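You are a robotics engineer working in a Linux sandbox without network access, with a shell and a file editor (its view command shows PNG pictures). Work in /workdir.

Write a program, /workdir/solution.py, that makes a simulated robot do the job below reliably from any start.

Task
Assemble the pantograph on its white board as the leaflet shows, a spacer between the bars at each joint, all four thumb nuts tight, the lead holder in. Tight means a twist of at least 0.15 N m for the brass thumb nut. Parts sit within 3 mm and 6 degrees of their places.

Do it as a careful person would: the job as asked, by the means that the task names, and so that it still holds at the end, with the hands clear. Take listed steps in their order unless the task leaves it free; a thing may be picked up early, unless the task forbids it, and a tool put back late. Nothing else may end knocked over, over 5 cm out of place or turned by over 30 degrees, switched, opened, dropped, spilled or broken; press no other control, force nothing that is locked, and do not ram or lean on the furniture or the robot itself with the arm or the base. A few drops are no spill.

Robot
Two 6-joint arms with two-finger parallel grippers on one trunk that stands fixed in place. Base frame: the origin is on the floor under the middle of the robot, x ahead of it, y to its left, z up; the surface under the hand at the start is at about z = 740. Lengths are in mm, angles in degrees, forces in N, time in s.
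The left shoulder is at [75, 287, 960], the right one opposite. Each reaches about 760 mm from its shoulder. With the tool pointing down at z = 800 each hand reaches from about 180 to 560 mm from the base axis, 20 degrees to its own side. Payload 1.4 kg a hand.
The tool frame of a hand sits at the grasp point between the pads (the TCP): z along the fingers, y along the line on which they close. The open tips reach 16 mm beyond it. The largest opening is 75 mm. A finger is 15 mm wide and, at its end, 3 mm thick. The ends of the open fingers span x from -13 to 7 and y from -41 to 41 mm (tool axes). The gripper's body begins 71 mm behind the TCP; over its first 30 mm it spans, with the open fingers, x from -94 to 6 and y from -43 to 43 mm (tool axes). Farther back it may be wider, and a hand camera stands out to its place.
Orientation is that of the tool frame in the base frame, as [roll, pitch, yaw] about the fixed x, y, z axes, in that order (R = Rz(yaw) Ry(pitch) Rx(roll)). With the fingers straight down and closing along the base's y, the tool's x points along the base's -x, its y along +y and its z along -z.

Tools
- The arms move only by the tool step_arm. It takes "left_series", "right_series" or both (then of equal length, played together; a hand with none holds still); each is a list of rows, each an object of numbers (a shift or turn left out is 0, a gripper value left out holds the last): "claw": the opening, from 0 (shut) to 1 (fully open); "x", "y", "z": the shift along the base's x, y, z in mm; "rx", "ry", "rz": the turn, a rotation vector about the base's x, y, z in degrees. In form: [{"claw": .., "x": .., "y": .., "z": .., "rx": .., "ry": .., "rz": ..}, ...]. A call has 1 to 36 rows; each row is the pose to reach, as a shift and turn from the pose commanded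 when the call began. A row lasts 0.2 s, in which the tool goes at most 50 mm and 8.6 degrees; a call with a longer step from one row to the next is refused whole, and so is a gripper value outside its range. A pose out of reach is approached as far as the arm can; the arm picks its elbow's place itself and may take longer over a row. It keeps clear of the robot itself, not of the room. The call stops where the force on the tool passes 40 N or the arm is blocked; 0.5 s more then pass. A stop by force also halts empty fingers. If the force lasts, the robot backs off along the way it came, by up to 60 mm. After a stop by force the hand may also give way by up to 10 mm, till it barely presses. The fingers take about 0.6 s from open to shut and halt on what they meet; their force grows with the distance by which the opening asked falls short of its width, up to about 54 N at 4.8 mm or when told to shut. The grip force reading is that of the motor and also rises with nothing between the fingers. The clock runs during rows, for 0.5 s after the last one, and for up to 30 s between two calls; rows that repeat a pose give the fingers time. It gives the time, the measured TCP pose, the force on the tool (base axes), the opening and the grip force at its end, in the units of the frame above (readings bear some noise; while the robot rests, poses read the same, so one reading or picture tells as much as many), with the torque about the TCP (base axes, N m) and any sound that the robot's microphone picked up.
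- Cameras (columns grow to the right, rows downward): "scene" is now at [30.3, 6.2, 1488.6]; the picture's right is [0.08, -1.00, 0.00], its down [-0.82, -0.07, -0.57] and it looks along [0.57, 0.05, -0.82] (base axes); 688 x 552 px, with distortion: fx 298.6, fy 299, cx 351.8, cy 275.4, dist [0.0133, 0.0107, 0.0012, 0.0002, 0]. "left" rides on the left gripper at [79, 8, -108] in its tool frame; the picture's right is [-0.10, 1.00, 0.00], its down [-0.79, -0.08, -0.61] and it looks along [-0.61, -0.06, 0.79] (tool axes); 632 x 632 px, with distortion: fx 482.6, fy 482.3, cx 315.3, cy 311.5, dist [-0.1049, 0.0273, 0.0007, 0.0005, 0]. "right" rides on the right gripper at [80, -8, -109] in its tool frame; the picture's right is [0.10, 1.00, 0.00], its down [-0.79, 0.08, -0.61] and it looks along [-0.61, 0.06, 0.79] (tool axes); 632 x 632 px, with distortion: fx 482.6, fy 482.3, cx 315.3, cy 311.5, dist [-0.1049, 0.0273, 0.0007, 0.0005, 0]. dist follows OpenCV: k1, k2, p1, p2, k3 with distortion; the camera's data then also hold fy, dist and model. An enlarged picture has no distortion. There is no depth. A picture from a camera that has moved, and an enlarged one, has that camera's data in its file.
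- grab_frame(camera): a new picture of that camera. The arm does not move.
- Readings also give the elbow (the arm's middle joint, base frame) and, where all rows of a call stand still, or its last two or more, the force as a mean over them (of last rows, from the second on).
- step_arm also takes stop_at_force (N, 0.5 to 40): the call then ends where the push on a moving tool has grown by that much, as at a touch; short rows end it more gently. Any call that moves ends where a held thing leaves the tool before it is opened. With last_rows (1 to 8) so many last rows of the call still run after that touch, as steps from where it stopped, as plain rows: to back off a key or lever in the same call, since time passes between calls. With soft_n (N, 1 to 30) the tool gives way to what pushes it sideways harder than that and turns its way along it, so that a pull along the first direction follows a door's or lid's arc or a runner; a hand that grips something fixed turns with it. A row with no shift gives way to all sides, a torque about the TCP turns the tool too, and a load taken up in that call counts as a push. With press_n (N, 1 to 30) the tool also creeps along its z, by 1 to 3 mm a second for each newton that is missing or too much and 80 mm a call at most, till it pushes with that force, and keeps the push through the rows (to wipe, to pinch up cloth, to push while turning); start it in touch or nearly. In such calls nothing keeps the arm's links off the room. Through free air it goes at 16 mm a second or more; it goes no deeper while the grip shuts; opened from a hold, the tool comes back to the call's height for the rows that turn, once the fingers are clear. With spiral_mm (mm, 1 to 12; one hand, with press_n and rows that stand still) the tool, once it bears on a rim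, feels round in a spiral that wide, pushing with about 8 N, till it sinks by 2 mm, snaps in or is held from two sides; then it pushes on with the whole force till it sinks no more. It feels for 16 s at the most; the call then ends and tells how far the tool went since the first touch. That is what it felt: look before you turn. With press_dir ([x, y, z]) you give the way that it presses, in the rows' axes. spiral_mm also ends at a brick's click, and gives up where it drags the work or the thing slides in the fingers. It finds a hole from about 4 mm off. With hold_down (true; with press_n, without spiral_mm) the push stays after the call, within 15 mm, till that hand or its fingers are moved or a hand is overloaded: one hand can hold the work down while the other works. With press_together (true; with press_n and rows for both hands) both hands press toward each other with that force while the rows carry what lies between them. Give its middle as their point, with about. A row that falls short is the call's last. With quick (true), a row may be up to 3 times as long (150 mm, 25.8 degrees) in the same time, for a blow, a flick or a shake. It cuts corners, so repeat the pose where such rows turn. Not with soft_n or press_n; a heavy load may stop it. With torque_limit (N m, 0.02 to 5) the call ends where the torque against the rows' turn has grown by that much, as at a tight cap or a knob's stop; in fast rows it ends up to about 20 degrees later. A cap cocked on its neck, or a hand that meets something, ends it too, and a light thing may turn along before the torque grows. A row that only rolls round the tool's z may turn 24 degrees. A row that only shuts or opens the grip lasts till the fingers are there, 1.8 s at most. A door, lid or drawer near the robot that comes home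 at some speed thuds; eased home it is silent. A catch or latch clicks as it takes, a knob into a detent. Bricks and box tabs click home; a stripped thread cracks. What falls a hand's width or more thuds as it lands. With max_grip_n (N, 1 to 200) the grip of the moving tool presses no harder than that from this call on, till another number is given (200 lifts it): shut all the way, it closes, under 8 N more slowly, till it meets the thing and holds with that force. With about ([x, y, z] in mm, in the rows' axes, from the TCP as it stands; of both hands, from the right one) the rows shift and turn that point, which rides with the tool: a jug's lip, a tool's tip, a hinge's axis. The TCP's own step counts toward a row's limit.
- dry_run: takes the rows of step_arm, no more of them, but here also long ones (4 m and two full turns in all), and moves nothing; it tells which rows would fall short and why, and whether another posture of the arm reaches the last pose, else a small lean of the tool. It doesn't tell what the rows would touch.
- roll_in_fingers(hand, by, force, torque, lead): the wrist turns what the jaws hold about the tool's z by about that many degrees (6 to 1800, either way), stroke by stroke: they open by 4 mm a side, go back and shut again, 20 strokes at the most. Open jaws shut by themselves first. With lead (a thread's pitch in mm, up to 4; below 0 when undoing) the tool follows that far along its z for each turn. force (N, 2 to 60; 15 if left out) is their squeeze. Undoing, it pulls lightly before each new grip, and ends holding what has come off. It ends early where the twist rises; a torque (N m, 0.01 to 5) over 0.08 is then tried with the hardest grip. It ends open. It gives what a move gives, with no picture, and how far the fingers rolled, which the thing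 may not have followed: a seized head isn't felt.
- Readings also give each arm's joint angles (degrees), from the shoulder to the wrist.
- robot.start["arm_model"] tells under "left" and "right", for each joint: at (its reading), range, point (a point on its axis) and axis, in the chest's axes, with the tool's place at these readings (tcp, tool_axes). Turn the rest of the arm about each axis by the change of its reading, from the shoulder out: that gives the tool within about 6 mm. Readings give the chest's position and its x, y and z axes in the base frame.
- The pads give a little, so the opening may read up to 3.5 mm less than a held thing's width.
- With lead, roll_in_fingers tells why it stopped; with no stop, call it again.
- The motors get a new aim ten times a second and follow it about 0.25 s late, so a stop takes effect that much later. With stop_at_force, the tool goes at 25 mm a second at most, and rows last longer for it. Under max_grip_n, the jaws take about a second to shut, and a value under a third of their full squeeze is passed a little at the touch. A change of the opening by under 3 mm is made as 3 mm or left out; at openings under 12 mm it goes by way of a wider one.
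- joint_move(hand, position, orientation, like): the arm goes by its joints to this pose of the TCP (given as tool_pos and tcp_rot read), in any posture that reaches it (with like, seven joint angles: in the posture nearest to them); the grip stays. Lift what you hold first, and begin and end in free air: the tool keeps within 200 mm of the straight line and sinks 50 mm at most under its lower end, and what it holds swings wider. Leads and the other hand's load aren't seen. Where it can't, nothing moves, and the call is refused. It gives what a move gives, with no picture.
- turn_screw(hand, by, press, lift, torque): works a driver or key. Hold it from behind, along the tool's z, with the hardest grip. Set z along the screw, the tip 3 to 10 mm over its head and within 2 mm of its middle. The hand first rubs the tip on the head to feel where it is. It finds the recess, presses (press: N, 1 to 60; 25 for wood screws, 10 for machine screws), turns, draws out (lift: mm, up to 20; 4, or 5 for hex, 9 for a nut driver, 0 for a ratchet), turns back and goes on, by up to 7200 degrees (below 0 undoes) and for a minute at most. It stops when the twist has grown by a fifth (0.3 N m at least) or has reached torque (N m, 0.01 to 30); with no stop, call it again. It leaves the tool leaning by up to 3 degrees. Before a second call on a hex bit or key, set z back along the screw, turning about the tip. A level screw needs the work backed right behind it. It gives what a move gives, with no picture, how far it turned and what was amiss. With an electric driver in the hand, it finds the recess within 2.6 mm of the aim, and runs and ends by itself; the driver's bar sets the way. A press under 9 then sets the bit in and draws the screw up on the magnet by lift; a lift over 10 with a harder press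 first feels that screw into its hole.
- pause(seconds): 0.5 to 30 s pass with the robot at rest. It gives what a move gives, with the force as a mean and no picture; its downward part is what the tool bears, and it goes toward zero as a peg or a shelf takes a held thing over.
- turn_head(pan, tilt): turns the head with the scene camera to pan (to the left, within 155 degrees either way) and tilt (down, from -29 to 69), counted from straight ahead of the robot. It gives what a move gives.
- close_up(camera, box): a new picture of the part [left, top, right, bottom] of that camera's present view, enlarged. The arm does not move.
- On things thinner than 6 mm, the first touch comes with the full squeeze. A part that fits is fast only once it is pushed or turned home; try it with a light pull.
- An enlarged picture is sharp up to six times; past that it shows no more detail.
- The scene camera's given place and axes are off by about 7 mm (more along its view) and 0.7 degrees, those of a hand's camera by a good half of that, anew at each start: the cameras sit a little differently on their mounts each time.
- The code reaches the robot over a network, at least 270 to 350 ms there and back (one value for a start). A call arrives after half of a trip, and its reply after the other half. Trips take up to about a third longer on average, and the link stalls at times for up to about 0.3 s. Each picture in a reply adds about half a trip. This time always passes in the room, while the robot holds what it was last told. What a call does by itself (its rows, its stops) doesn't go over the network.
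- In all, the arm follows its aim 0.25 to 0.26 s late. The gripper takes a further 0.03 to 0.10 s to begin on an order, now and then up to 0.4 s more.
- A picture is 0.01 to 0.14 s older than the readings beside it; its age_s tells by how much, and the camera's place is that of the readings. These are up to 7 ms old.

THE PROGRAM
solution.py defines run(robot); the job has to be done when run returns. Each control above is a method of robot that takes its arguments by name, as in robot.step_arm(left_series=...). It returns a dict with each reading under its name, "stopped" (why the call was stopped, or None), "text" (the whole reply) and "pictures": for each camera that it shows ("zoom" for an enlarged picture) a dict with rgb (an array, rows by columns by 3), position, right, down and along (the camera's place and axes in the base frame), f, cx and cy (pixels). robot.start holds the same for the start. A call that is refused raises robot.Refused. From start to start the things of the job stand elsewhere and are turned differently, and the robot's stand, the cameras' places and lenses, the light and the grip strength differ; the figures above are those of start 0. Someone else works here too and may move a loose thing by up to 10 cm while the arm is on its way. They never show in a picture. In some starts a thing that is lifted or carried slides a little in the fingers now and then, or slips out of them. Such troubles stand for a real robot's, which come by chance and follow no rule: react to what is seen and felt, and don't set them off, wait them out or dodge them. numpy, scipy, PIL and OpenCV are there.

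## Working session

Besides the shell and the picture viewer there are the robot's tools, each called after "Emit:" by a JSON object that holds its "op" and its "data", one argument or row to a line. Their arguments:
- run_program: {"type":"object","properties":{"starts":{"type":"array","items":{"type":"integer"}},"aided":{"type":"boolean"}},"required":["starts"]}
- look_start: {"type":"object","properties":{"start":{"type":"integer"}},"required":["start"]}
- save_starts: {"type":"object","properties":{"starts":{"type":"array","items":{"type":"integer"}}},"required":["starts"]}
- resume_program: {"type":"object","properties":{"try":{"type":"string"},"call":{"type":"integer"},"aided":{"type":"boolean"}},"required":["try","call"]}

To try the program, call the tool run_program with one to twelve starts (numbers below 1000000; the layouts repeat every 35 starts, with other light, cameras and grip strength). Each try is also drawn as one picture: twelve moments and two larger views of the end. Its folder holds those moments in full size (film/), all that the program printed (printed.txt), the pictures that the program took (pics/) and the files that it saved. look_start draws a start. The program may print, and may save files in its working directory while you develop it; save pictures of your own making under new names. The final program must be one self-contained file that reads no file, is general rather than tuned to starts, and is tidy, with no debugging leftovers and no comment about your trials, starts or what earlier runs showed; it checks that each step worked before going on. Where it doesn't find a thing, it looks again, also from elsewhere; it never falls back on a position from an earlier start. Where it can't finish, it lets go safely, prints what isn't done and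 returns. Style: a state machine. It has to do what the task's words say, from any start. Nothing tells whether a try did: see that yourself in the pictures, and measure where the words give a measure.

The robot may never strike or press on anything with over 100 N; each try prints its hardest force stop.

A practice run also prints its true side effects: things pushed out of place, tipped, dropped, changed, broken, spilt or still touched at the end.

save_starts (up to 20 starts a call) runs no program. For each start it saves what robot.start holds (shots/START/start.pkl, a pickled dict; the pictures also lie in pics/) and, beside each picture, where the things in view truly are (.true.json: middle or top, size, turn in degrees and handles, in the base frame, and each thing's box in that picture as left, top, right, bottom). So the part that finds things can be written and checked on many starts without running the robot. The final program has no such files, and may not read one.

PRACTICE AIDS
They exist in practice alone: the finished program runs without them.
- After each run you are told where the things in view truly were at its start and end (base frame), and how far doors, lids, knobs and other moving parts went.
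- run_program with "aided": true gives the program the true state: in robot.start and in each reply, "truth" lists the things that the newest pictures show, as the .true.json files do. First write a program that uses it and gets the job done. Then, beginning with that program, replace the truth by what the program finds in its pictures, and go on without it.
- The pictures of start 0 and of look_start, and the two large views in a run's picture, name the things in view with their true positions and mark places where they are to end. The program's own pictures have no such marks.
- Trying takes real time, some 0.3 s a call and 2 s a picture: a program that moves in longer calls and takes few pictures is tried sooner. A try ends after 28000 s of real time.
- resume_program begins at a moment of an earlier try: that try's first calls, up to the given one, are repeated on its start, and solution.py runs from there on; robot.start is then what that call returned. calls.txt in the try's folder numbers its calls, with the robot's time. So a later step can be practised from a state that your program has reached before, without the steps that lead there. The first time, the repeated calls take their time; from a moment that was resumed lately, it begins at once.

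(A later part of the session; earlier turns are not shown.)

```bash
cd /workdir; cat src/parts.py src/kinds.py
```

```text
# ---------------------------------------------------------------- the kit

TABLE, MAT_TOP, BOARD_TOP = 740.0, 749.0, 756.0
SPOTS = {"anchor": (-83, 122), "tracer": (-83, 0), "pencil": (-83, -122), "left": (7, 61), "right": (7, -61), "top": (97, 0)}
POCKETS = ("tracer", "pencil", "left", "right", "top")
LINK = math.dist(SPOTS["left"], SPOTS["top"])
POCKET_DEPTH, STUD_TIP, SLEEVE_TIP = 6.0, 41.0, 35.0


def board_shape():
    """The board's edges, its pockets and its anchor pin; the origin is in the middle of its top."""
    shape = Shape().box([-125, -148, -16], [125, 148, 0], foot=False)
    shape.solids = []
    for spot, out in itertools.product(POCKETS, (EX, EY, -EX, -EY)):
        centre, along = stack(*SPOTS[spot], 0), np.cross(EZ, out)
        shape.line(centre + out * 11.4 - along * 10, centre + out * 11.4 + along * 10)
        for depth, half in ((1.0, 8.0), (POCKET_DEPTH, 5.5)):
            middle = centre + out * 10.4 - EZ * depth
            shape.line(middle - along * half, middle + along * half, EZ, -out, mode=CONCAVE)
    at = SPOTS["anchor"]
    shape.ring(14, 2, at=at).ring(9, 12, at=at).rod(9, 5, 12, at).rod(3, 14, 28, at).ring(2, 30, at=at)
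    return shape.drum(14, 0, 2, at).drum(9, 2, 12, at).drum(3, 12, 30, at)


def slab_shape():
    """The bulk of the board, with a slight rise on each pocket so that nothing is laid there."""
    shape = Shape().block([-125, -148, -16], [125, 148, 0])
    for x, y in map(SPOTS.get, POCKETS):
        shape.block([x - 12, y - 12, -1], [x + 12, y + 12, 0.3])
    return shape


def mat_shape():
    return Shape().box([-150, -130, -9], [150, 130, 0], foot=False)


def rack_shape():
    return Shape().box([-44, -116, 0], [-36, 116, 12], foot=False).box([36, -116, 0], [44, 116, 12], foot=False)


def stands_shape():
    """The holder's stand and the spacers' pedestals on the mat of small parts."""
    shape = Shape().box([102.5, -35, 0], [132.5, -5, 41], foot=False)
    for y in (90, 35, -20, -75):
        shape.drum(6.5, 0, 8, (-25, y))
    return shape


def leaflet_shape():
    """The leaflet, leaning back from its lower edge at the origin."""
    corners = np.array([[0, -210, 8], [0, 210, 8], [150, 210, 268], [150, -210, 268]])
    shape = Shape().hull(np.r_[corners, corners * [1, 1, 0]])
    for a, b in zip(corners, np.roll(corners, 1, 0)):
        shape.line(a, b, -EX)
    return shape


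def pivot_shape():
    shape = Shape().box([-10, -10, 0], [10, 10, 18], 0.9).ring(3, 18, mode=CONCAVE)
    return shape.rod(3, 19, 45.5).ring(2, 47).drum(3, 18, 47)


def socket_shape():
    shape = Shape().box([-10, -10, 0], [10, 10, 28], 0.3).ring(7, 28, mode=CONCAVE)
    return shape.rod(7, 28.5, 39).ring(6, 41).drum(7, 28, 41)


def spacer_shape():
    shape = Shape().ring(10, 4).ring(10, 0, up=-1).ring(3.3, 4, out=0).ring(3.3, 0, up=-1, out=0)
    return shape.rod(10, 0.5, 3.5).drum(10, 0, 4)


def nut_shape():
    shape = Shape().ring(12.3, 13).ring(12.3, 4, up=-1).ring(3.3, 13, out=0).ring(3.3, 0, up=-1, out=0)
    return shape.ring(7, 0, up=-1, out=0).rod(12.3, 4.5, 12.5).drum(12.3, 4, 13).drum(7, 0, 4)


def bar_shape(half, eyelets):
    """A bar along x; an eyelet is its place and its inner and outer radius."""
    shape = Shape().box([-half, -11, 0], [half, 11, 6], 0.3)
    for x, inner, outer in eyelets:
        shape.ring(inner, 6, out=0, at=(x, 0)).ring(outer, 6, out=0, at=(x, 0))
    return shape


def holder_shape():
    shape = Shape().rod(4, 8, 37).rod(6, 39, 97).ring(6, 38, up=-1).ring(6, 62, up=0).ring(4.2, 100)
    return shape.drum(1, 0, 6).drum(4, 6, 38).drum(6, 38, 100)


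BOARD, SLAB, MAT, RACK, STANDS, LEAFLET = (
    board_shape(), slab_shape(), mat_shape(), rack_shape(), stands_shape(), leaflet_shape())
PLATFORM = Body(Shape().block([-100, -425, TABLE], [172, 425, 900]), pose())
HOLDER_IN_STAND = flat(117.5, -20, 4)
# ---------------------------------------------------------------- the gripper and the kinds of parts

FINGER_NEAR, FINGER_FAR, FINGER_TIP, FULL_OPENING = 5.5, -4.5, 16.0, 75.0
FINGER_SLICES = ((FINGER_TIP, FINGER_FAR, 2.6), (-10.3, -27.0, 7.3), (-35.0, -52.0, 16.5), (-54.0, -96.0, 26.0))
PITCHES = (-32, -24, -12, 0, 10, 20, 28, 35, 40, 44, 48)
PLAY, NUT_WIDTH = 12.0, 25.0


@functools.lru_cache
def finger_solids(gap):
    """Both fingers, slice by slice from their tips, and the body that they ride on."""
    shape = Shape()
    for slices, side in itertools.product(zip(FINGER_SLICES, FINGER_SLICES[1:]), (1, -1)):
        shape.hull([[x, side * (gap / 2 + y), z] for z, far, thick in slices for x in (FINGER_NEAR, far) for y in (0, thick)])
    half = max(gap / 2 + 27, 46)
    return shape.block([-97, -half, -92], [7, half, -54])


@functools.lru_cache
def gripper_points(gap):
    """Points on the wrist, on the body with the camera, and on the fingertips, each with the reach it stands for."""
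    solids = finger_solids(gap).solids
    wrist = Shape().block([-96, -30, -150], [-14, 30, -92]).block([-125, -50, -275], [0, 50, -145])
    camera = Shape().block([0, -14, -127], [80, 14, -111])
    camera.hull([[x, y, z] for x, z in ((70, -115), (88, -101), (102, -119), (84, -133)) for y in (-21, 21)])
    groups = (wrist.solids, 22.0, 15), (solids[2:] + camera.solids, 8.0, 5), (solids[:2], 3.0, 1)
    return [(np.concatenate([solid.skin(spacing) for solid in group]), reach) for group, spacing, reach in groups]


def finger_outline(gap):
    """The edges of the fingertips as the hand's own camera sees them."""
    shape = Shape()
    for side in (1, -1):
        points = [[FINGER_NEAR, side * (gap / 2 + y), z] for z, y in ((13.7, 3.0), (-10.3, 7.3), (-19.3, 10.7))]
        tip = [[FINGER_NEAR, side * (gap / 2 + y), 15.95] for y in (1.55, 2.05)]
        for a, b in [*zip(points, points[1:]), *[tip] * 8]:
            shape.line(a, b, EX)
    return shape


@dataclass(eq=False)
class Grasp:
    """A way to hold a part: the tool's pose in its frame, and its width between the fingers."""
    tool: np.ndarray
    width: float
    cost: float


def grasps(width, anchor, rolls, leans=(0,), depth=5.0, floor=-np.inf, cost=0.0):
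    """Grasps with an anchor point a depth up between the fingertips; from above, these stay over a floor."""
    found = []
    for roll, lean, pitch in itertools.product(rolls, leans, PITCHES):
        R = tool_rot(roll, lean + pitch)
        T = pose(R, anchor - R @ [0.5, 0, FINGER_TIP - depth])
        lowest = apply(T, stack([FINGER_NEAR, FINGER_FAR], 0, FINGER_TIP))[:, 2].min()
        found.append(Grasp(raised(T, 0.0 if lean else max(0.0, floor - lowest)), width, cost))
    return found


def attitudes(yaws, tilts, rolls=(0,)):
    yaw, lean, roll = combinations(yaws, tilts, rolls).T
    return turn(2, yaw) @ turn(1, lean) @ turn(2, roll)


@dataclass(eq=False)
class Kind:
    """A kind of part.

    Its colour is the least and greatest brightness and the redness and blueness, as logarithms against
    the mats' grey, of the block between the two corners. It rests level or leans in the given attitudes,
    and looks the same after each of so many turns about its z.
    """
    name: str
    shape: Shape
    colour: tuple
    corners: tuple
    turns: int
    level: np.ndarray
    leaning: np.ndarray
    candidates: list = field(repr=False)

    def __post_init__(self):
        self.centre, self.size = np.mean(self.corners, 0), np.ptp(self.corners, axis=0)
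        self.core = self.centre + self.size * grid((0.3, 0.1), (0.3, 0.3), (0.3, 0.3))
        self.reach = np.abs(self.shape.skin - self.centre).max(0)
        self.span = 2 * norm(self.shape.skin - self.centre).max()
        self.long = self.size[0] > 100
        leans = np.unique(np.round(tilt(self.level)))
        self.rests = attitudes([0], leans, range(0, 360, 90 if self.turns > 2 else 360))

    def grasps(self):
        """Those candidates in which the gripper touches the part only with its pads."""
        def clear(grasp):
            points = np.concatenate([points for points, _ in gripper_points(grasp.width + 2)[1:]])
            return all(solid.depth(apply(grasp.tool, points)).min() > 0.5 for solid in self.shape.solids)
        return list(filter(clear, self.candidates))

    def likeness(self, rgb, grey):
        """Between 0 and 1: how well each pixel fits its colour."""
        darkest, brightest, red, blue = self.colour
        level = np.log((rgb + 8.0) / (grey + 8.0))
        tint = np.hypot(level[..., 0] - level[..., 1] - red, level[..., 2] - level[..., 1] - blue)
        shade = level.max(-1) - np.clip(level.max(-1), darkest, brightest)
        return np.exp(-0.5 * (tint / (0.09 + 0.22 * math.hypot(red, blue))) ** 2 - 0.5 * (shade / 0.12) ** 2).astype(np.float32)


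ROUND, SQUARE, ANY_LEAN = range(0, 360, 20), range(0, 360, 90), (0, -90, 90)


def block_kind(name, shape, colour, height, neck):
    level = np.r_[attitudes(range(0, 90, 10), [0]), attitudes(range(0, 360, 10), [90])]
    leaning = attitudes(range(0, 360, 15), (26, 42, 58, 72), (0, 22, 45, 68))
    by_block = grasps(20, stack(0, 0, height - 6), SQUARE, ANY_LEAN, floor=9.0, cost=0.1)
    return Kind(name, shape, colour, ([-10, -10, 0], [10, 10, height]), 4, level, leaning, by_block + neck)


def pivot_kind(name, colour):
    by_stud = grasps(6, stack(0, 0, 31), ROUND, depth=8.0) + grasps(6, stack(0, 0, 38), ROUND, (-90, 90), cost=0.5)
    return block_kind(name, pivot_shape(), colour, 18, by_stud)


def bar_kind(name, colour, half, turns, eyelets):
    places = np.arange(-4, 5) * (half - 22) / 4
    holds = [grasps(22, stack(x, 0, 3), (0, 180), floor=floor, cost=cost + (x / 110) ** 2)
             for x in places for floor, cost in ((-3.0, 0.0), (0.6, 0.3))]
    level = attitudes(np.arange(0, 360 / turns, 2.5), [0])
    return Kind(name, bar_shape(half, eyelets), colour, ([-half, -11, 4], [half, 11, 6]), turns, level, level[:0], sum(holds, []))


def eyelets(*places):
    return [(x * LINK, 3.3, 5.5) for x in places]


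BLACK = pivot_kind("black pivot", (-3.0, -0.7, 0.0, 0.02))
RED = pivot_kind("red tracer pivot", (-1.3, 0.4, 0.95, -0.06))
GREEN = block_kind("green pencil socket", socket_shape(), (-1.5, -0.2, -0.5, -0.35), 28,
                   grasps(14, stack(0, 0, 35), ROUND, floor=29.5, cost=0.1))
BROWN = bar_kind("long brown bar", (-1.4, -0.35, 0.29, -0.2), 121.7, 2, eyelets(-1, -1 / 3, 0, 1 / 3, 1))
BLUE = bar_kind("long blue bar", (-1.0, 0.3, -0.4, 0.45), 121.7, 1, eyelets(-1, -1 / 3, 0, 1 / 3) + [(LINK, 7.3, 9.5)])
PALE = bar_kind("short pale bar", (-0.5, 0.5, 0.2, -0.35), 67.4, 2, eyelets(-0.5, 0.5))
SPACER = Kind("spacer", spacer_shape(), (0.1, 1.0, 0.0, -0.02), ([-10, -10, 2], [10, 10, 4]), 18,
              attitudes([0], [0]), attitudes(range(0, 360, 30), (15, 32, 50, 70)),
              grasps(20, stack(0, 0, 2), ROUND, floor=-4.0) + grasps(20, stack(0, 0, 2), ROUND, floor=0.4, cost=0.4))
NUT = Kind("thumb nut", nut_shape(), (-0.8, 0.6, 0.2, -0.74), ([-12, -12, 4], [12, 12, 13]), 18,
           np.r_[attitudes([0], (0, 180)), attitudes(range(0, 360, 15), [90])], attitudes(range(0, 360, 30), (22, 45, 135, 158)),
           grasps(NUT_WIDTH, stack(0, 0, 8.5), ROUND, (0, -90, 90, 180), floor=3.0))
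HOLDER = Kind("lead holder", holder_shape(), (-0.9, 0.4, 0.67, -0.6), ([-6, -6, 62], [6, 6, 100]), 18,
              attitudes(range(0, 360, 5), [90]), attitudes(range(0, 360, 6), (72, 82, 98, 108)),
              grasps(12, stack(0, 0, 72), ROUND, ANY_LEAN, cost=0.2) + grasps(12, stack(0, 0, 72), ROUND, depth=9.0))


@dataclass(eq=False)
class Goal:
    """A place on the board. A part engages a depth above its seat and is let go a drop above it."""
    kind: Kind
    name: str
    seat: np.ndarray
    depth: float
    drop: float = 0.0


def in_pocket(kind, spot):
    return Goal(kind, f"{kind.name} in the {spot} pocket", flat(*SPOTS[spot], -POCKET_DEPTH), POCKET_DEPTH)


def between(kind, a, b, height):
    ends = np.array([SPOTS[a], SPOTS[b]])
    seat = flat(*ends.mean(0), height, heading(ends[1] - ends[0]))
    return Goal(kind, f"{kind.name} from {a} to {b}", seat, STUD_TIP - height)


def on_stud(kind, spot, height, drop):
    return Goal(kind, f"{kind.name} on the {spot} joint", flat(*SPOTS[spot], height), STUD_TIP - height, drop)


JOINTS = ("top", "left", "right", "tracer")
GOALS = [
    in_pocket(GREEN, "pencil"), in_pocket(RED, "tracer"), *(in_pocket(BLACK, spot) for spot in JOINTS[:3]),
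    between(BROWN, "anchor", "top", 12.0), between(PALE, "tracer", "right", 12.0),
    *(on_stud(SPACER, spot, 18.0, 7.0) for spot in JOINTS),
    between(PALE, "left", "tracer", 22.0), between(BLUE, "top", "pencil", 22.0),
    *(on_stud(NUT, spot, 28.0, 6.0) for spot in JOINTS),
    Goal(HOLDER, "lead holder in the socket", flat(*SPOTS["pencil"], SLEEVE_TIP - 38), 38.0)]
KINDS = (BLUE, BROWN, PALE, HOLDER, GREEN, RED, NUT, BLACK, SPACER)
```

```bash
cd /workdir; cat src/scene.py src/arm.py
```

```text
# ---------------------------------------------------------------- the scene

class Trouble(Exception):
    """A step did not work out; the program looks at the scene anew."""


@dataclass(eq=False)
class Part:
    """A part at its last known pose (None if that is unknown); once mounted, it rides with the board."""
    kind: Kind
    pose: np.ndarray = None
    goal: Goal = None
    tight: bool = False
    failures: int = 0

    @property
    def body(self):
        return Body(self.kind.shape, self.pose)

    @property
    def centre(self):
        return apply(self.pose, self.kind.centre)

    def fits(self, seen):
        """Whether a pose in which it is seen is as good as its own."""
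        ends = self.kind.centre + np.diag(self.kind.reach * [1, 0, 1])
        miss = apply(seen, np.r_[ends, 2 * self.kind.centre - ends]) - apply(self.pose, np.r_[ends, 2 * self.kind.centre - ends])
        return norm(miss[1, :2]) < 3.0 and np.abs(miss[:, 2]).max() < 2.5 and tilt(seen) < 6


class Scene:
    """What is known of the things on the table."""

    FOUND = 0.55

    def __init__(self, robot):
        self.robot, self.parts = robot, [Part(goal.kind) for goal in GOALS]
        self.board, self.mats, self.leaflet, self.front = None, {}, None, 0.0
        self.correction, self.greys, self.doubted = pose(), {}, []

    def fixtures(self):
        if self.board is None:
            return []
        return [Body(BOARD, self.board), Body(LEAFLET, self.leaflet), *(Body(shape, T) for shape, T in self.mats.items())]

    def known(self, without=None):
        return [part for part in self.parts if part.pose is not None and part is not without]

    def bodies(self, without=None):
        """All that is known and may hide something."""
        return self.fixtures() + [part.body for part in self.known(without)]

    def assembly(self):
        return [Body(BOARD, self.board)] + [part.body for part in self.parts if part.goal]

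    def ground(self, things=(), level=TABLE):
        plates = [Body(SLAB, self.board), *(Body(MAT, T) for T in self.mats.values())] if self.mats else []
        return Relief([PLATFORM, *plates, *self.fixtures(), *things], level)

    def relief(self, without=None):
        return self.ground([part.body for part in self.known(without)])

    def skyline(self):
        """The relief to travel over: nowhere lower than a part that may stand there unknown."""
        return self.ground([part.body for part in self.known()], MAT_TOP + 42 if self.mats else 900.0)

    def loose(self, kind):
        return [part for part in self.parts if part.kind is kind and not part.goal]

    def missing(self):
        return [part for part in self.parts if part.pose is None]

    def move_board(self, seen):
        for part in self.parts:
            if part.goal:
                part.pose = levelled(seen) @ inv(self.board) @ part.pose
        self.board = levelled(seen)

    # Looking from the head.

    def overview(self, lens=None, point=None, span=None):
        view = take_picture(self.robot, "scene", lens, point, span)
        view.camera = self.correction @ view.camera
        return view

    def find_board(self, wide):
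        """Finds the board. At first its known height and level also correct the pose of the head's camera."""
        first, guess = self.board is None, flat(500, 90, BOARD_TOP)
        fit = align([(wide, [Body(BOARD, guess)])], guess, [300, 300, 10 if first else 0.1, 0.01, 0.01, 30],
                    grid((222, 6), (252, 6), 0, 0, 0, (21, 3)), 1.5, 6, reaches=(4, 3, 2, 2))
        guess = fit.motion @ guess
        close = self.overview(wide, guess[:3, 3], 400)
        mounted = [] if first else moved(self.assembly()[1:], guess @ inv(self.board))
        fit = align([(close, [Body(BOARD, guess), *mounted])], guess, [9, 9, 9, 1, 1, 2] if first else [9, 9, 0.1, 0.01, 0.01, 2],
                    grid((6, 2), (6, 2), 0, 0, 0, (2, 1)))
        log("board", fit.support, fit.count, fit.vector)  # DEV
        if fit.support < 0.4:
            raise Trouble("the board is not to be seen")
        seen = fit.motion @ guess
        if first:
            self.correction = levelled(seen) @ inv(seen)
            wide.camera = self.correction @ wide.camera
        return levelled(seen)

    def find_mat(self, wide, board, fittings, side):
        """The pose of the mat on one side of the board, and an enlarged view of that side."""
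        guess = flat(board[0, 3], board[1, 3] + 305 * side, MAT_TOP)
        bodies = [Body(MAT, guess), Body(fittings, guess)]
        rough = align([(wide, bodies)], guess, [300, 300, 0.1, 0.01, 0.01, 20],
                      grid((160, 5), (150, 5), 0, 0, 0, (6, 3)), 1.2, 4, reaches=(4, 3, 2, 2)).motion
        close = self.overview(wide, (rough @ guess)[:3, 3], 560)
        fit = align([(close, moved(bodies, rough))], rough @ guess, [5, 5, 0.1, 0.01, 0.01, 2], grid((6, 2), (6, 2), 0, 0, 0, (2, 1)))
        if fit.support < 0.4:
            raise Trouble("a mat is not to be seen")
        return fit.motion @ rough @ guess, close

    def find_leaflet(self, wide, mats):
        x, y, _ = np.mean([T[:3, 3] for T in mats.values()], 0)
        guess = flat(x + 185, y, TABLE)
        fit = align([(wide, [Body(LEAFLET, guess)])], guess, [50, 90, 1, 0.01, 1, 3],
                    grid((60, 4), (140, 4), 0, 0, 0, 0), 1.2, 3, reaches=(4, 3, 2, 2))
        return fit.motion @ guess if fit.support > 0.6 else guess

    def find_front(self, wide, mats):
        """Where the table begins: the nearest line before the mats that still has the colour beside them."""
        xs = min(T[0, 3] for T in mats.values()) - 168 - np.arange(0, 150, 2.0)
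        ys = np.linspace(*(T[1, 3] for T in mats.values()), 40)
        level = np.log(sample(wide.rgb, wide.project(stack(xs[:, None], ys, TABLE))) + 8.0)
        tint = np.median(level - level.mean(-1, keepdims=True), 1)
        return xs[np.argmax(np.append(norm(tint - tint[0])[1:], 1.0) > 0.06)]

    def survey(self):
        """Finds the fixtures and all loose parts that the head's camera shows."""
        wide = self.overview()
        board = self.find_board(wide)
        (rack, left), (stands, right) = self.find_mat(wide, board, RACK, 1), self.find_mat(wide, board, STANDS, -1)
        mats = {RACK: rack, STANDS: stands}
        self.move_board(board)
        self.mats, self.leaflet, self.front = mats, self.find_leaflet(wide, mats), self.find_front(wide, mats)
        views = [left, self.overview(wide, stack((rack[0, 3] + stands[0, 3]) / 2, board[1, 3], MAT_TOP), 560), right]
        self.note_grey("scene", right)
        for kind in KINDS:
            parts = self.loose(kind)
            earlier = [part.pose for part in parts if part.pose is not None]
            for part in parts:
                part.pose = None
            self.discover(views, "scene", kind)
            for T in earlier:
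                free = [part for part in parts if part.pose is None]
                if free and not self.overlaps(kind, T):
                    free[0].pose = T
        for view in [wide] + views:  # DEV
            overlay(view, self.bodies(), name=f"s{id(view) % 97}")  # DEV

    def note_grey(self, camera, view):
        """Learns the mats' grey in a camera from a view that shows enough of them."""
        points = np.concatenate([apply(T, grid((140, 10), (120, 10), 0)) for T in self.mats.values()])
        points = points[view.shows(points)]
        points = points[~hidden(points, view.eye, [*self.bodies(), *view.covers])]
        if len(points) > 100:
            self.greys[camera] = np.percentile(sample(view.rgb, view.project(points)), 65, axis=0)

    # Finding parts.

    def discover(self, views, camera, kind):
        """Looks for the parts of a kind whose place is unknown."""
        wanted = [part for part in self.loose(kind) if part.pose is None]
        if not wanted or camera not in self.greys:
            return
        grey, relief, found = self.greys[camera], self.relief(), []
        if kind is HOLDER:
            home = self.mats[STANDS] @ HOLDER_IN_STAND
            found = [Matcher(view, grey, kind, apply(home, kind.centre), 1.8, self.bodies()).best(home, grid((4, 1), (4, 1)))
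                     for view in views]
        proposals = sorted((p for view in views for p in self.proposals(view, grey, kind)), key=lambda p: -p[0])
        tried = []
        for _, view, point in proposals:
            enough = sum(merit > self.FOUND + 0.1 for merit, _ in found) >= len(wanted)
            if enough or len(tried) > len(wanted) + 5:
                break
            if all(norm(point - other) > 14 for other in tried):
                tried.append(point)
                found.append(self.recognise(view, grey, kind, point, relief))
        for merit, T in sorted(found, key=lambda f: -f[0]):
            if T is not None:  # DEV
                log("  seen", kind.name, merit, apply(T, kind.centre), tilt(T), heading(T[:3, 2 if tilt(T) > 10 else 0]), self.overlaps(kind, T))  # DEV
            if wanted and merit > self.FOUND and not self.overlaps(kind, T) and not (camera == "scene" and self.doubts(kind, T)):
                wanted.pop().pose = T

    def doubts(self, kind, T):
        """Whether a hand has looked in vain for such a part in that pose."""
        return any(body.shape is kind.shape and norm((body.pose - T)[:3, 3]) < 6 and abs(tilt(body.pose) - tilt(T)) < 12
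                   for body in self.doubted)

    def overlaps(self, kind, T):
        """Whether a part at that pose would lie within something that is known."""
        points = apply(T, kind.centre + 0.8 * (kind.core - kind.centre))
        inside = [solid.depth(apply(inv(body.pose), points)) < 1.0 for body in self.bodies() for solid in body.shape.solids]
        twins = [part for part in self.parts if part.kind is kind and part.pose is not None]
        return np.any(inside, 0).mean() > 0.5 or any(norm(part.centre - apply(T, kind.centre)) < 14 for part in twins)

    def proposals(self, view, grey, kind):
        """Points where a patch of the kind's colour and size, or a round rim of its size, stands out."""
        ys = [T[1, 3] for T in self.mats.values()]
        plane = stack(np.arange(self.front - 10, self.leaflet[0, 3] + 90, 2.0)[:, None],
                      np.arange(min(ys) - 260, max(ys) + 230, 2.0), 752.0)
        alike = [part.body for part in self.parts if part.kind is kind and part.pose is not None]
        alike += self.fixtures() if kind is BLACK else [Body(LEAFLET, self.leaflet)]
        shown = view.shows(plane, 12)
        shown[shown] = ~hidden(plane[shown], view.eye, [Body(b.shape, b.pose, 1.5) for b in [*alike, *view.covers]])
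        rgb = sample(cv2.GaussianBlur(view.rgb, (0, 0), 0.7), view.project(plane))
        likeness, (length, width) = kind.likeness(rgb, grey) * shown, kind.size[:2]
        offsets = stack(*np.ogrid[-length / 2 - 14:length / 2 + 15:2, -length / 2 - 14:length / 2 + 15:2])
        response = np.zeros(shown.shape, np.float32)
        for yaw in range(0, 180, 4 if length > width else 180):
            outside = (np.abs(offsets @ turn(2, yaw)[:2, :2]) - [length / 2, width / 2]).max(-1)
            inner, outer = outside < 0, (outside > 5) & (outside < 12)
            response = np.maximum(response, cv2.filter2D(likeness, -1, inner / inner.sum() - outer / outer.sum()))
        if kind is SPACER:
            products, rim = gradient_products(np.log(rgb.astype(np.float32) + 40), 0.6), turn(2, np.arange(0, 360, 15))[:, :2, 0]
            rims = [np.roll(edge_strength(products, way[::-1]), np.round(-5 * way).astype(int), (0, 1)) for way in rim]
            response = np.maximum(response, 1.5 * np.mean(rims, 0) * shown)
        peaks = (response == cv2.dilate(response, np.ones((9, 9)))) & (response > 0.15)
        return [(value, view, point) for value, point in zip(response[peaks], plane[peaks])]

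    def recognise(self, view, grey, kind, point, relief):
        """The merit and the pose of the best match near a point, in any attitude in which the kind may rest."""
        R, covers = np.r_[kind.level, kind.leaning], self.bodies()
        poses = settled(kind, pose(R, point - R @ kind.centre), view.eye, relief, 3.0)
        rough, exact = (Matcher(view, grey, kind, apply(poses[0], kind.centre), scale, covers)
                        for scale in (1.3, np.clip(view.scale(point), 1.8, 3.5)))
        trials = [rough.best(T, grid((12, 1.5), (12, 1.5))) for T in poses]
        order, results = np.argsort([-merit for merit, _ in trials]), []
        for k in [*order[order < len(kind.level)][:3], *order[order >= len(kind.level)][:4]]:
            T, leans = trials[k][1], k >= len(kind.level)
            for reaches in ((5, 4, 3), (3, 2, 2)):
                T = settled(kind, T[None], view.eye, relief, 0.5)[0]
                sigma = [6, 6, 1, 8, 8, 8] if leans else [6, 6, 0.5, 0.5, 0.5, 8]
                T = fit_edges([(exact.view, [Body(kind.shape, T)])], pose(p=apply(T, kind.centre)), sigma,
                              reaches=reaches, covers=covers).motion @ T
            results.append((exact.best(T)[0] - 0.025 * leans - 0.015 * (tilt(T) > 10), T))
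        return max(results, key=lambda result: result[0])


def levelled(board):
    return flat(*board[:2, 3], BOARD_TOP, heading(board[:3, 0]))


def settled(kind, poses, eye, relief, step):
    """Slides each pose along its line of sight to the lowest place at which the part is clear of the relief."""
    rays = apply(poses, kind.centre) - eye
    lifts = TABLE - apply(poses, kind.shape.skin)[..., 2].min(1) + np.arange(0, 60, step)[:, None]
    trials = shifted(poses, lifts[..., None] * rays / rays[:, 2:])
    free = relief.clearance(trials, kind.shape.skin[::math.ceil(step)]) > -0.4
    return trials[free.argmax(0), np.arange(len(poses))]


class Matcher:
    """Rates poses of a part in a cropped view: edges where it has them, its colour within and not around."""

    def __init__(self, whole, grey, kind, point, scale, covers):
        self.view = view = whole.crop(point, kind.span + 30, scale)
        self.kind = kind
        steps = (np.arange(view.size[0]) - view.centre[0]) / view.focal[0]
        rays = apply(pose(view.camera[:3, :3]), stack(steps[None], steps[:, None], 1.0).reshape(-1, 3))
        points = view.eye + rays * (norm(point - view.eye) - kind.size[1] / 2)
        clear = (view.shows(points, 0) & ~hidden(points, view.eye, [*covers, *view.covers])).reshape(view.size)
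        self.layers = np.dstack([gradient_products(view.tone, 1.1), clear]).astype(np.float32)
        self.likeness = np.where(clear, kind.likeness(view.rgb, grey), 0.4).astype(np.float32)

    def best(self, T, offsets=np.zeros((1, 2))):
        """The best merit under shifts by some pixels, and the pose so shifted."""
        view, offsets = self.view, offsets[:, None]
        points, tangents, outward = visible_edges(view, [Body(self.kind.shape, T)], spacing=max(3.5, self.kind.span / 25))
        if len(points) < 10:
            return 0.0, T
        pixels, normals = edge_normals(view, points, tangents)
        layers = sample(self.layers, pixels + offsets)
        edges = (edge_strength(layers[..., :3], normals) * layers[..., 3]).sum(1) / (layers[..., 3].sum(1) + 12)
        rim = (points + 2.5 * outward)[norm(outward) > 0.5]
        within, around = (sample(self.likeness, view.project(p) + offsets).sum(1) / max(len(p), 1)
                          for p in (apply(T, self.kind.core), rim))
        merits = edges + 0.35 * (within - around)
        centre = apply(T, self.kind.centre)
        ray = view.camera[:3, :3] @ stack(*(view.project(centre) + offsets[merits.argmax(), 0] - view.centre) / view.focal, 1.0)
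        return merits.max(), shifted(T, view.eye + ray * (centre - view.eye)[2] / ray[2] - centre)
# ---------------------------------------------------------------- the arms

# How an arm differs from its readings: its base's pose, its joints' zeros, their sag under load, its tool's pose.
ERROR_MEAN = np.r_[0, 0, 0, 0, -1.4, 0, np.zeros(6), 0, 0.04, 0.1, 0.2, 0.2, 0, np.zeros(6)]
ERROR_SIGMA = np.r_[9, 9, 5, 0.7, 0.7, 1, 1, 1.5, 1.5, 3, 3, 4, 1e-3, 0.04, 0.1, 0.3, 0.4, 1e-3, 1, 1, 1, 0.4, 0.4, 0.4]


class Dropped(Trouble):
    """The part is no longer between the fingers."""


class Arm:
    """One arm. All poses given to it and by it are true ones; it learns how they differ from its readings."""

    def __init__(self, robot, hand):
        self.robot, self.hand, self.side = robot, hand, SIDE[hand]
        self.note(robot.start)
        self.aim, self.lens = self.read, View.of(robot.start["pictures"][hand])
        self.told_mount = self.mount = inv(self.read) @ self.lens.camera
        self.error, self.samples, self.parked = ERROR_MEAN, [], False
        self.load = None

    # Its model.

    def ends(self, error):
        return twist(pose(p=ARM_BASE[self.hand]), error[:6]), twist(pose(), error[18:])

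    def actual(self, q, error):
        base, tool = self.ends(error)
        return base @ forward(self.hand, q + error[6:12] + error[12:18] * gravity_loads(self.hand, q)) @ tool

    def joints(self, T):
        base, tool = self.ends(self.error)
        q = bent = inverse(self.hand, inv(base) @ T @ inv(tool)) - self.error[6:12]
        for _ in range(2):
            q = bent - self.error[12:18] * gravity_loads(self.hand, q)
        return q

    def margin(self, T):
        """How many degrees its joints have to spare at a pose; below 0 it is out of reach."""
        q = self.joints(T)
        return np.minimum(q - JOINT_LOW, JOINT_HIGH - q).min(-1)

    def bearing(self, point):
        return heading(point - ARM_BASE[self.hand])

    @property
    def pose(self):
        return self.actual(inverse(self.hand, self.read), self.error)

    @property
    def target(self):
        return self.actual(inverse(self.hand, self.aim), self.error)

    @property
    def carried(self):
        return Body(self.load.shape, self.pose @ self.load.pose)

    def learn(self, measured, spread):
        """Adds a measurement of its present pose to the calibration and solves that anew."""
        self.samples.append((inverse(self.hand, self.read), measured, 1 / np.hypot([0.8, 0.8, 0.45, 0.14, 0.14, 0.14], spread)))
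        q, true, weight = map(np.array, zip(*self.samples))
        prior = np.diag(ERROR_SIGMA ** -2.0)
        for _ in range(3):
            here = self.actual(q, self.error)
            miss = difference(true, here)
            trust = weight / np.sqrt(1 + norm(miss * weight)[:, None] ** 2 / 30) if len(q) > 4 else weight
            J = np.column_stack([(difference(self.actual(q, self.error + nudge), here) * trust).ravel() / 0.01
                                 for nudge in 0.01 * np.eye(len(prior))])
            self.error = self.error + np.linalg.solve(J.T @ J + prior, J.T @ (miss * trust).ravel() - prior @ (self.error - ERROR_MEAN))

    # Its motions.

    def note(self, reply):
        roll, pitch, yaw = reply[self.hand + "_tcp_rot"]
        self.read = pose(turn(2, yaw) @ turn(1, pitch) @ turn(0, roll), reply[self.hand + "_tool_pos"])
        self.gap = reply[self.hand + "_finger_gap"]

    def play(self, poses, gap=None, **options):
        """Runs poses as rows. Returns whether a torque limit ended them; any other stop is a trouble."""
        pending = list(forward(self.hand, np.clip(self.joints(np.array(poses)), JOINT_LOW, JOINT_HIGH)))
        longest = np.array([45.0, 8.3]) * (3 if options.get("quick") else 1)
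        claw = {} if gap is None else {"claw": min(gap / FULL_OPENING, 1.0)}
        self.parked = False
        while pending:
            rows, last = [], self.aim
            while pending and len(rows) < 36:
                change = difference(pending[0], last)
                count = math.ceil(max(norm(change.reshape(2, 3)) / longest))
                last = displaced(last, change / count) if count > 1 else pending.pop(0)
                rows.append(dict(zip(("x", "y", "z", "rx", "ry", "rz"), difference(last, self.aim).tolist()), **claw))
            reply = self.robot.step_arm(**{self.hand + "_series": rows}, **options)
            self.note(reply)
            stopped = reply["stopped"]
            self.aim = self.read if stopped or "out of reach" in reply["text"] else last
            if stopped and "torque" in stopped:
                return True
            if stopped and "left the tool" in stopped:
                raise Dropped("the part slipped out of the fingers")
            if stopped:
                raise Trouble(f"the {self.hand} arm was stopped: {stopped}")
        return False

    def follow(self, path, speed, gap=None):
        """Goes along a path at up to that many millimetres a second, easing in and out."""
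        steps = difference(path[1:], path[:-1])
        marks = np.r_[0, np.cumsum(np.maximum(norm(steps[:, :3]) / (0.2 * speed), norm(steps[:, 3:]) / 7.0) + 1e-6)]
        count = math.ceil(marks[-1]) + (2 if marks[-1] > 2 else 0)
        pace = np.minimum(np.minimum(np.arange(1, count + 1), np.arange(count, 0, -1)), 3)
        places = np.interp(marks[-1] * np.cumsum(pace) / pace.sum(), marks, np.arange(len(marks)))
        index = np.minimum(places.astype(int), len(steps) - 1)
        self.play([*displaced(path[index], steps[index] * (places - index)[:, None]), path[-1]], gap)

    def move(self, T, speed=70.0, gap=None):
        self.follow(np.array([self.target, T]), speed, gap)

    def lift(self, height, speed=70.0):
        self.move(raised(self.target, height), speed)

    def grip(self, gap):
        self.play([self.target], gap)

    def settle(self, T, tolerance, points=np.zeros((1, 3))):
        """Goes to a pose and corrects its aim till points on the tool lie within a tolerance of their places."""
        self.move(T)
        for _ in range(6):
            miss = apply(self.pose, points) - apply(T, points)
            if norm(miss[:, :2]).max() < tolerance and abs(miss[:, 2].mean()) < 1.5:
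                break
            log("   settle", difference(self.pose, T))  # DEV
            self.play([displaced(self.target, -0.7 * np.clip(difference(self.pose, T), -4, 4))] * 2)
        log("   settled", difference(self.pose, T), "lag", difference(self.read, self.aim))  # DEV

    def travel(self, T, relief, gap=None, margin=14.0):
        """Goes by its joints to a pose, or so far above it that the gripper and its load clear the relief."""
        start, end = self.joints(self.target), np.clip(self.joints(T), JOINT_LOW, JOINT_HIGH)
        path = self.actual(np.linspace(start, end, 50), self.error)
        points = [points for points, _ in gripper_points(round(max(self.gap, gap or 0)))]
        points += [apply(self.load.pose, self.load.shape.skin)] if self.load else []
        heights = path[:, 2, 3] + margin - relief.clearance(path, np.concatenate(points), 20)
        heights = np.maximum(heights, np.linspace(path[0, 2, 3], path[-1, 2, 3], 50))
        path[:, 2, 3] = np.minimum(np.maximum.accumulate(heights), np.maximum.accumulate(heights[::-1])[::-1])
        self.follow(np.r_[self.target[None], path], 150.0, gap)

    def park(self, relief):
        """Goes out to its own side, clear of the other arm and of the head's view."""
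        if not self.parked:
            self.travel(pose(tool_rot(62 * self.side, 10), [180, 525 * self.side, 975]), relief)
            self.parked = True

    # Its camera.

    def look(self, point=None, span=None):
        """A picture from the hand's camera, enlarged to a span round a point if one is given."""
        self.lens.camera = self.pose @ self.mount
        view = take_picture(self.robot, self.hand, self.lens, point, span)
        self.read = view.camera @ inv(self.told_mount)
        view.camera, view.covers = self.pose @ self.mount, [Body(finger_solids(round(self.gap)), self.pose, 1.0)]
        return view

    def find_mount(self):
        """Measures where the camera sits from its view of the fingertips at two openings."""
        shots = []
        for gap in (FULL_OPENING, 20.0):
            self.play([self.target] * 4, gap)
            view = self.look(apply(self.pose, [5, 0, 3]), gap + 50)
            view.camera, view.covers = self.told_mount, ()
            shots.append((view, [Body(finger_outline(self.gap), pose())]))
        fit = align(shots, pose(self.told_mount[:3, :3], [FINGER_NEAR, 0, 10]), [5, 5, 5, 0.4, 0.4, 0.4],
                    grid((9, 0.5), (9, 0.5), (9, 2.25), 0, 0, 0), 2.5)
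        log(self.hand, "mount", fit.vector, fit.support, fit.count)  # DEV
        for k, (view, bodies) in enumerate(shots):  # DEV
            overlay(view, moved(bodies, fit.motion), name=f"mount{k}")  # DEV
        if fit.support < 0.5:
            raise Trouble(f"the {self.hand} fingertips are not to be seen")
        self.mount = inv(fit.motion) @ self.told_mount
```

```bash
cd /workdir; cat src/planner.py src/sight.py
```

```text
# ---------------------------------------------------------------- planning

def effort(arm, tools, widths, relief, lift=40.0, sink=0.0):
    """How awkward each tool pose is for an arm that opens and shuts on a width there; infinite where it can't.

    The arm has to reach the pose and a lift above it; the fingertips may lie a sink too deep.
    """
    lean, roll = 180 - tilt(tools), np.abs(tools[..., 2, 1])
    cost, widths = 0.7 * (lean / 45) ** 2 + (roll / 0.3) ** 2, np.broadcast_to(widths, lean.shape)
    able = (lean < 58) & (roll < 0.62) & (norm(tools[..., :3, 3] - ARM_BASE[arm.hand]) < 750)
    for height in (0.0, lift):
        margin = arm.margin(raised(tools[able], height))
        cost[able] += (0.5 if height else 3.0) * np.exp(-margin.clip(0) / 7)
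        able[able] = margin > (0 if height else 3)
    for width in np.unique(widths[able]):
        wrist, body, tips = gripper_points(width + PLAY)
        both = np.r_[tips[0], gripper_points(width)[2][0]]
        for (points, reach), least in ((wrist, 5.0), (body, 2.5), ((both, 1), -sink)):
            chosen = able & (widths == width)
            room = relief.clearance(tools[chosen], points, reach) - least
            cost[chosen] += 1.5 * np.exp(-room.clip(0) / 3) * (least > 0)
            able[chosen] = room > 0
        chosen = able & (widths == width)
        cost[chosen] += 1.5 * (relief.clearance(tools[chosen], both, 4) < -sink)
    return np.where(able, cost, np.inf)


def resting_places(scene, part, count):
    """Up to that many poses in which a part lies level and safe, spread evenly over the free surfaces."""
    kind, mats = part.kind, np.array([T[:2, 3] for T in scene.mats.values()])
    low = np.array([scene.front + 25, mats[:, 1].min() - 120, 0, 0])
    high = np.array([scene.leaflet[0, 3] - 30, mats[:, 1].max() + 120, 360, len(kind.rests)])
    x, y, yaw, rest = (low + (high - low) * Halton(4, scramble=False).random(12 * count)).T
    R = turn(2, yaw) @ kind.rests[rest.astype(int)]
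    poses, skin = pose(R, stack(x, y, 0) - R @ kind.centre), kind.shape.skin[::3]
    ground, others = scene.ground(), Relief([other.body for other in scene.known(part)], 0.0)
    poses = raised(poses, -ground.clearance(poses, skin, 5))
    points, base = apply(poses, skin), apply(poses, kind.centre + grid(*((half, half / 3) for half in np.minimum(kind.reach, 30) + 4)))
    level = points[..., 2].min(1)
    safe = (ground.height(base).min(1) > level - 0.2) & (level < BOARD_TOP + 0.1) & (points[..., 0].min(1) > scene.front + 12)
    return poses[safe & (others.clearance(poses, skin, 10) > 0)][:count]


class Route:
    """The cheapest way to take a part to its goal, if need be by laying it down to change the grasp or the arm."""

    RELAY, GOOD = 4.0, 10.0

    def __init__(self, scene, arms, part, goal):
        self.scene, self.arms, self.part, self.goal = scene, arms, part, goal
        self.relief, self.grasps = scene.relief(part), part.kind.grasps
        self.places, self.onward, self.searches = np.zeros((0, 4, 4)), np.zeros(0), [250, 1000, 3000]
        self.holding = 1.5 * self.efforts(self.seats()).min(0)

    def seats(self):
        """The poses in which the part may be let go at its goal."""
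        turns = self.part.kind.turns
        return self.scene.board @ self.goal.seat @ flat(0, 0, self.goal.drop, np.arange(turns) * 360 / turns)

    def efforts(self, poses):
        """The effort by pose of the part, arm and grasp."""
        tools, widths = np.array([grasp.tool for grasp in self.grasps]), [grasp.width for grasp in self.grasps]
        chunks = np.array_split(poses, len(poses) // 100 + 1)
        table = [np.stack([effort(arm, chunk[:, None] @ tools, widths, self.relief) for arm in self.arms], 1) for chunk in chunks]
        return np.concatenate(table) + [grasp.cost / 2 for grasp in self.grasps]

    def widen(self):
        """Takes more resting places into account."""
        self.places = resting_places(self.scene, self.part, self.searches.pop(0))
        table = self.efforts(self.places)
        for _ in range(3):
            self.onward = self.RELAY + (table + self.holding).min((1, 2))
            self.holding = np.minimum(self.holding, (table + self.onward[:, None, None]).min(0, initial=np.inf))

    def pick(self, search=True):
        """The cost of the way from where the part lies, and the arm and the grasp to begin it with."""
        here = self.efforts(self.part.pose[None])[0]
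        while search and self.searches and np.isfinite(here).any() and (here + self.holding).min() > self.GOOD:
            self.widen()
        a, g = np.unravel_index((here + self.holding).argmin(), here.shape)
        return here[a, g] + self.holding[a, g], self.arms[a], self.grasps[g]

    def place(self, arm, width):
        """The pose to take the part to as the arm holds it, and whether that is its goal."""
        while True:
            seats, tool = self.seats(), inv(arm.load.pose)
            costs = np.r_[1.5 * effort(arm, seats @ tool, width, self.relief, sink=1.5),
                          effort(arm, self.places @ tool, width, self.relief, sink=3.0) + self.onward]
            if np.isfinite(costs).any():
                return np.r_[seats, self.places][costs.argmin()], costs.argmin() < len(seats)
            if not self.searches:
                raise Trouble("there is no place for the part as it is held")
            self.widen()


def plan_strokes(scene, arms, nut, busy):
    """The arm and the tool poses, clockwise round a nut, that give the longest strokes."""
    seated, relief, best = scene.board @ nut.goal.seat, scene.relief(nut), (0, None, None)
    for arm, grasp in itertools.product(arms, grasps(NUT_WIDTH, NUT.centre, [0], floor=3.0)):
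        tools = flat(*seated[:3, 3], arm.bearing(seated[:3, 3]) + np.arange(120, -121, -4.0)) @ grasp.tool
        costs = effort(arm, tools, grasp.width, relief, lift=8.0)
        for able, run in itertools.groupby(range(len(tools)), lambda k: np.isfinite(costs[k])):
            run = list(run)
            merit = able and min(len(run), 50) * (1.3 if arm is busy else 1.0) / (4 + costs[run].mean())
            if len(run) > 4 and merit > best[0]:
                best = merit, arm, inv(seated) @ tools[run]
    if best[1] is None:
        raise Trouble("neither arm can turn the nut")
    return best[1:]
# ---------------------------------------------------------------- close looks from a hand

def refit(view, bodies, frame, sigma, vectors, covers=()):
    """Aligns bodies from trial motions that lie about a millimetre apart, whatever the view's enlargement."""
    scale = view.scale(frame[:3, 3])
    reaches = np.round(np.geomspace(max(1.3 * scale, 6), 2, 7)).astype(int)
    return align([(view, bodies)], frame, sigma, vectors, max(1.5, 0.5 * scale), 3, covers, reaches=reaches)


def calibrate(scene, arm):
    """Learns an arm's errors from views of the board in various postures."""
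    postures = ((0, 20, 110, 0, 5), (-50, -60, 60, 35, 15), (-50, -30, 60, -40, -10), (-10, 0, 55, 0, 35),
                (40, 40, 60, -30, 20), (40, 0, 70, 30, 25), (20, 60, 70, 70, 0), (20, 60, 70, -70, 0))
    arm.samples, steps = [], np.arange(25)
    for x, y, z, yaw, pitch in postures:
        point, rough = apply(scene.board, [x, y * arm.side, z]), len(arm.samples) < 2
        inward = turn(2, arm.bearing(point)) @ -EX
        trials = pose(tool_rot(arm.bearing(point) + yaw, np.minimum(pitch + 2.5 * steps, 44)), point + 8 * steps[:, None] * inward)
        arm.travel(trials[(arm.margin(trials) > 10).argmax()], scene.skyline(), margin=40.0 if rough else 16.0)
        if arm.mount is arm.told_mount:
            arm.find_mount()
            arm.grip(FULL_OPENING)
        view = arm.look()
        vectors = grid((22, 2), (22, 2), (8, 8), 0, 0, (6, 2)) if rough else grid((10, 1), (10, 1), 0, 0, 0, (2, 1))
        fit = align([(view, scene.assembly())], pose(view.camera[:3, :3], arm.pose[:3, 3]), [9, 9, 9, 5, 5, 5], vectors,
                    3.0 if rough else 2.0, 4, scene.bodies(), reaches=(14, 10, 8, 6, 4, 3, 2, 2))
        log(arm.hand, "sight", difference(inv(fit.motion) @ arm.pose, arm.pose), fit.spread, fit.support, fit.count)  # DEV
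        overlay(view, moved(scene.assembly(), fit.motion))  # DEV
        if fit.support > 0.5:
            arm.learn(inv(fit.motion) @ arm.pose, 2 * fit.spread)
            view.camera = inv(fit.motion) @ view.camera
            scene.note_grey(arm.hand, view)
    log(arm.hand, "error", arm.error, scene.greys)  # DEV
    if len(arm.samples) < 5:
        arm.samples = []
        raise Trouble(f"the {arm.hand} camera did not find the board often enough")


def sight_loose(scene, arm, part):
    """The pose in which the hand sees a loose part near its known place, or None."""
    kind, frame = part.kind, pose(p=part.centre)
    leans = np.abs(tilt(part.pose) - tilt(kind.level)[:, None]).min() > 5
    view, step = arm.look(part.centre, kind.span + 30), min(6.0, 120 / kind.span)
    fit = refit(view, [part.body], frame, [6, 6, 2, 8, 8, 8] if leans else [6, 6, 2, 0.3, 0.3, 8],
                grid((10, 1), (10, 1), 0, 0, 0, (3 * step, step)), scene.bodies(part))
    log("loose", kind.name, fit.vector, fit.support, fit.count, versus(fit.motion @ part.pose, kind))  # DEV
    overlay(view, moved([part.body], fit.motion), scene.bodies(part))  # DEV
    return fit.motion @ part.pose if fit.support > 0.55 else None


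def sight_load(arm, kind, view=None):
    """Measures how the part lies between the fingers."""
    view, step = view or arm.look(apply(arm.carried.pose, kind.centre), kind.span + 20), min(4.0, 240 / kind.span)
    fit = refit(view, [arm.carried], arm.pose @ pose(p=11 * EZ), [4, 2, 4, 4, 10, 4], grid((7, 1), (1, 1), (7, 1), 0, (12, step), 0))
    log("load", kind.name, fit.vector, fit.support, fit.count, versus(fit.motion @ arm.carried.pose, kind))  # DEV
    overlay(view, moved([arm.carried], fit.motion))  # DEV
    if fit.support < 0.4:
        raise Trouble(f"the {kind.name} is not to be seen between the fingers")
    arm.load.pose = inv(arm.pose) @ fit.motion @ arm.carried.pose


def sight_board(scene, arm):
    """The pose in which the hand sees the board, and that view. The scene follows if the board has shifted."""
    view, covers = arm.look(), scene.bodies() + ([arm.carried] if arm.load else [])
    fit = refit(view, scene.assembly(), pose(p=stack(*arm.pose[:2, 3], BOARD_TOP)), [4, 4, 2, 0.3, 0.3, 1.5],
                grid((8, 1), (8, 1), 0, 0, 0, (2, 0.5)), covers)
    log("board", fit.vector, fit.support, fit.count)  # DEV
    overlay(view, moved(scene.assembly(), fit.motion), covers)  # DEV
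    if fit.support < 0.45:
        raise Trouble("the board is not where it was")
    seen = fit.motion @ scene.board
    scene.move_board(seen)
    return seen, view


def sight_seat(scene, arm, kind, seat):
    """Measures the held part, and the pose of its seat (given on the board) by the board and by what bears it."""
    board, view = sight_board(scene, arm)
    seat, mounted = board @ seat, moved(scene.assembly()[1:], board @ inv(scene.board))
    if kind.long:
        sight_load(arm, kind, view)
        return seat
    view = arm.look(apply(arm.carried.pose, kind.centre * [0, 0, 0.3]), 1.3 * kind.span + 20)
    sight_load(arm, kind, view)
    bearers = [body for body in mounted if norm((body.pose - seat)[:2, 3]) < 5][:1]
    if bearers:
        fit = fit_edges([(view, bearers)], seat, [0.5, 0.5, 0.2, 0.01, 0.01, 1], reaches=(10, 7, 5, 3, 2), covers=[arm.carried, *mounted])
        log("bearer", fit.vector, fit.support, fit.count)  # DEV
        overlay(view, moved(bearers, fit.motion), [arm.carried, *mounted], name="b")  # DEV
        if fit.support > 0.5 and norm(fit.vector[:2]) < 2:
            return shifted(seat, (fit.motion @ seat - seat)[:3, 3])
    return seat


def sight_mounted(scene, arm, part):
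    """The pose in which the hand sees a part at or above its seat, or None."""
    view = arm.look(part.centre + 4 * EZ, part.kind.span + 30)
    vectors = grid((1, 1), (1, 1), (9, 1), 0, (6, 1) if part.kind.long else 0, 0) + [0, 0, 7, 0, 0, 0]
    fit = refit(view, [part.body], part.pose, [1, 1, 8, 3, 4, 2], vectors, scene.bodies(part))
    log("mounted", part.kind.name, fit.vector, fit.support, fit.count, versus(fit.motion @ part.pose, part.kind))  # DEV
    overlay(view, moved([part.body], fit.motion), scene.bodies(part))  # DEV
    return fit.motion @ part.pose if fit.support > 0.45 else None
```

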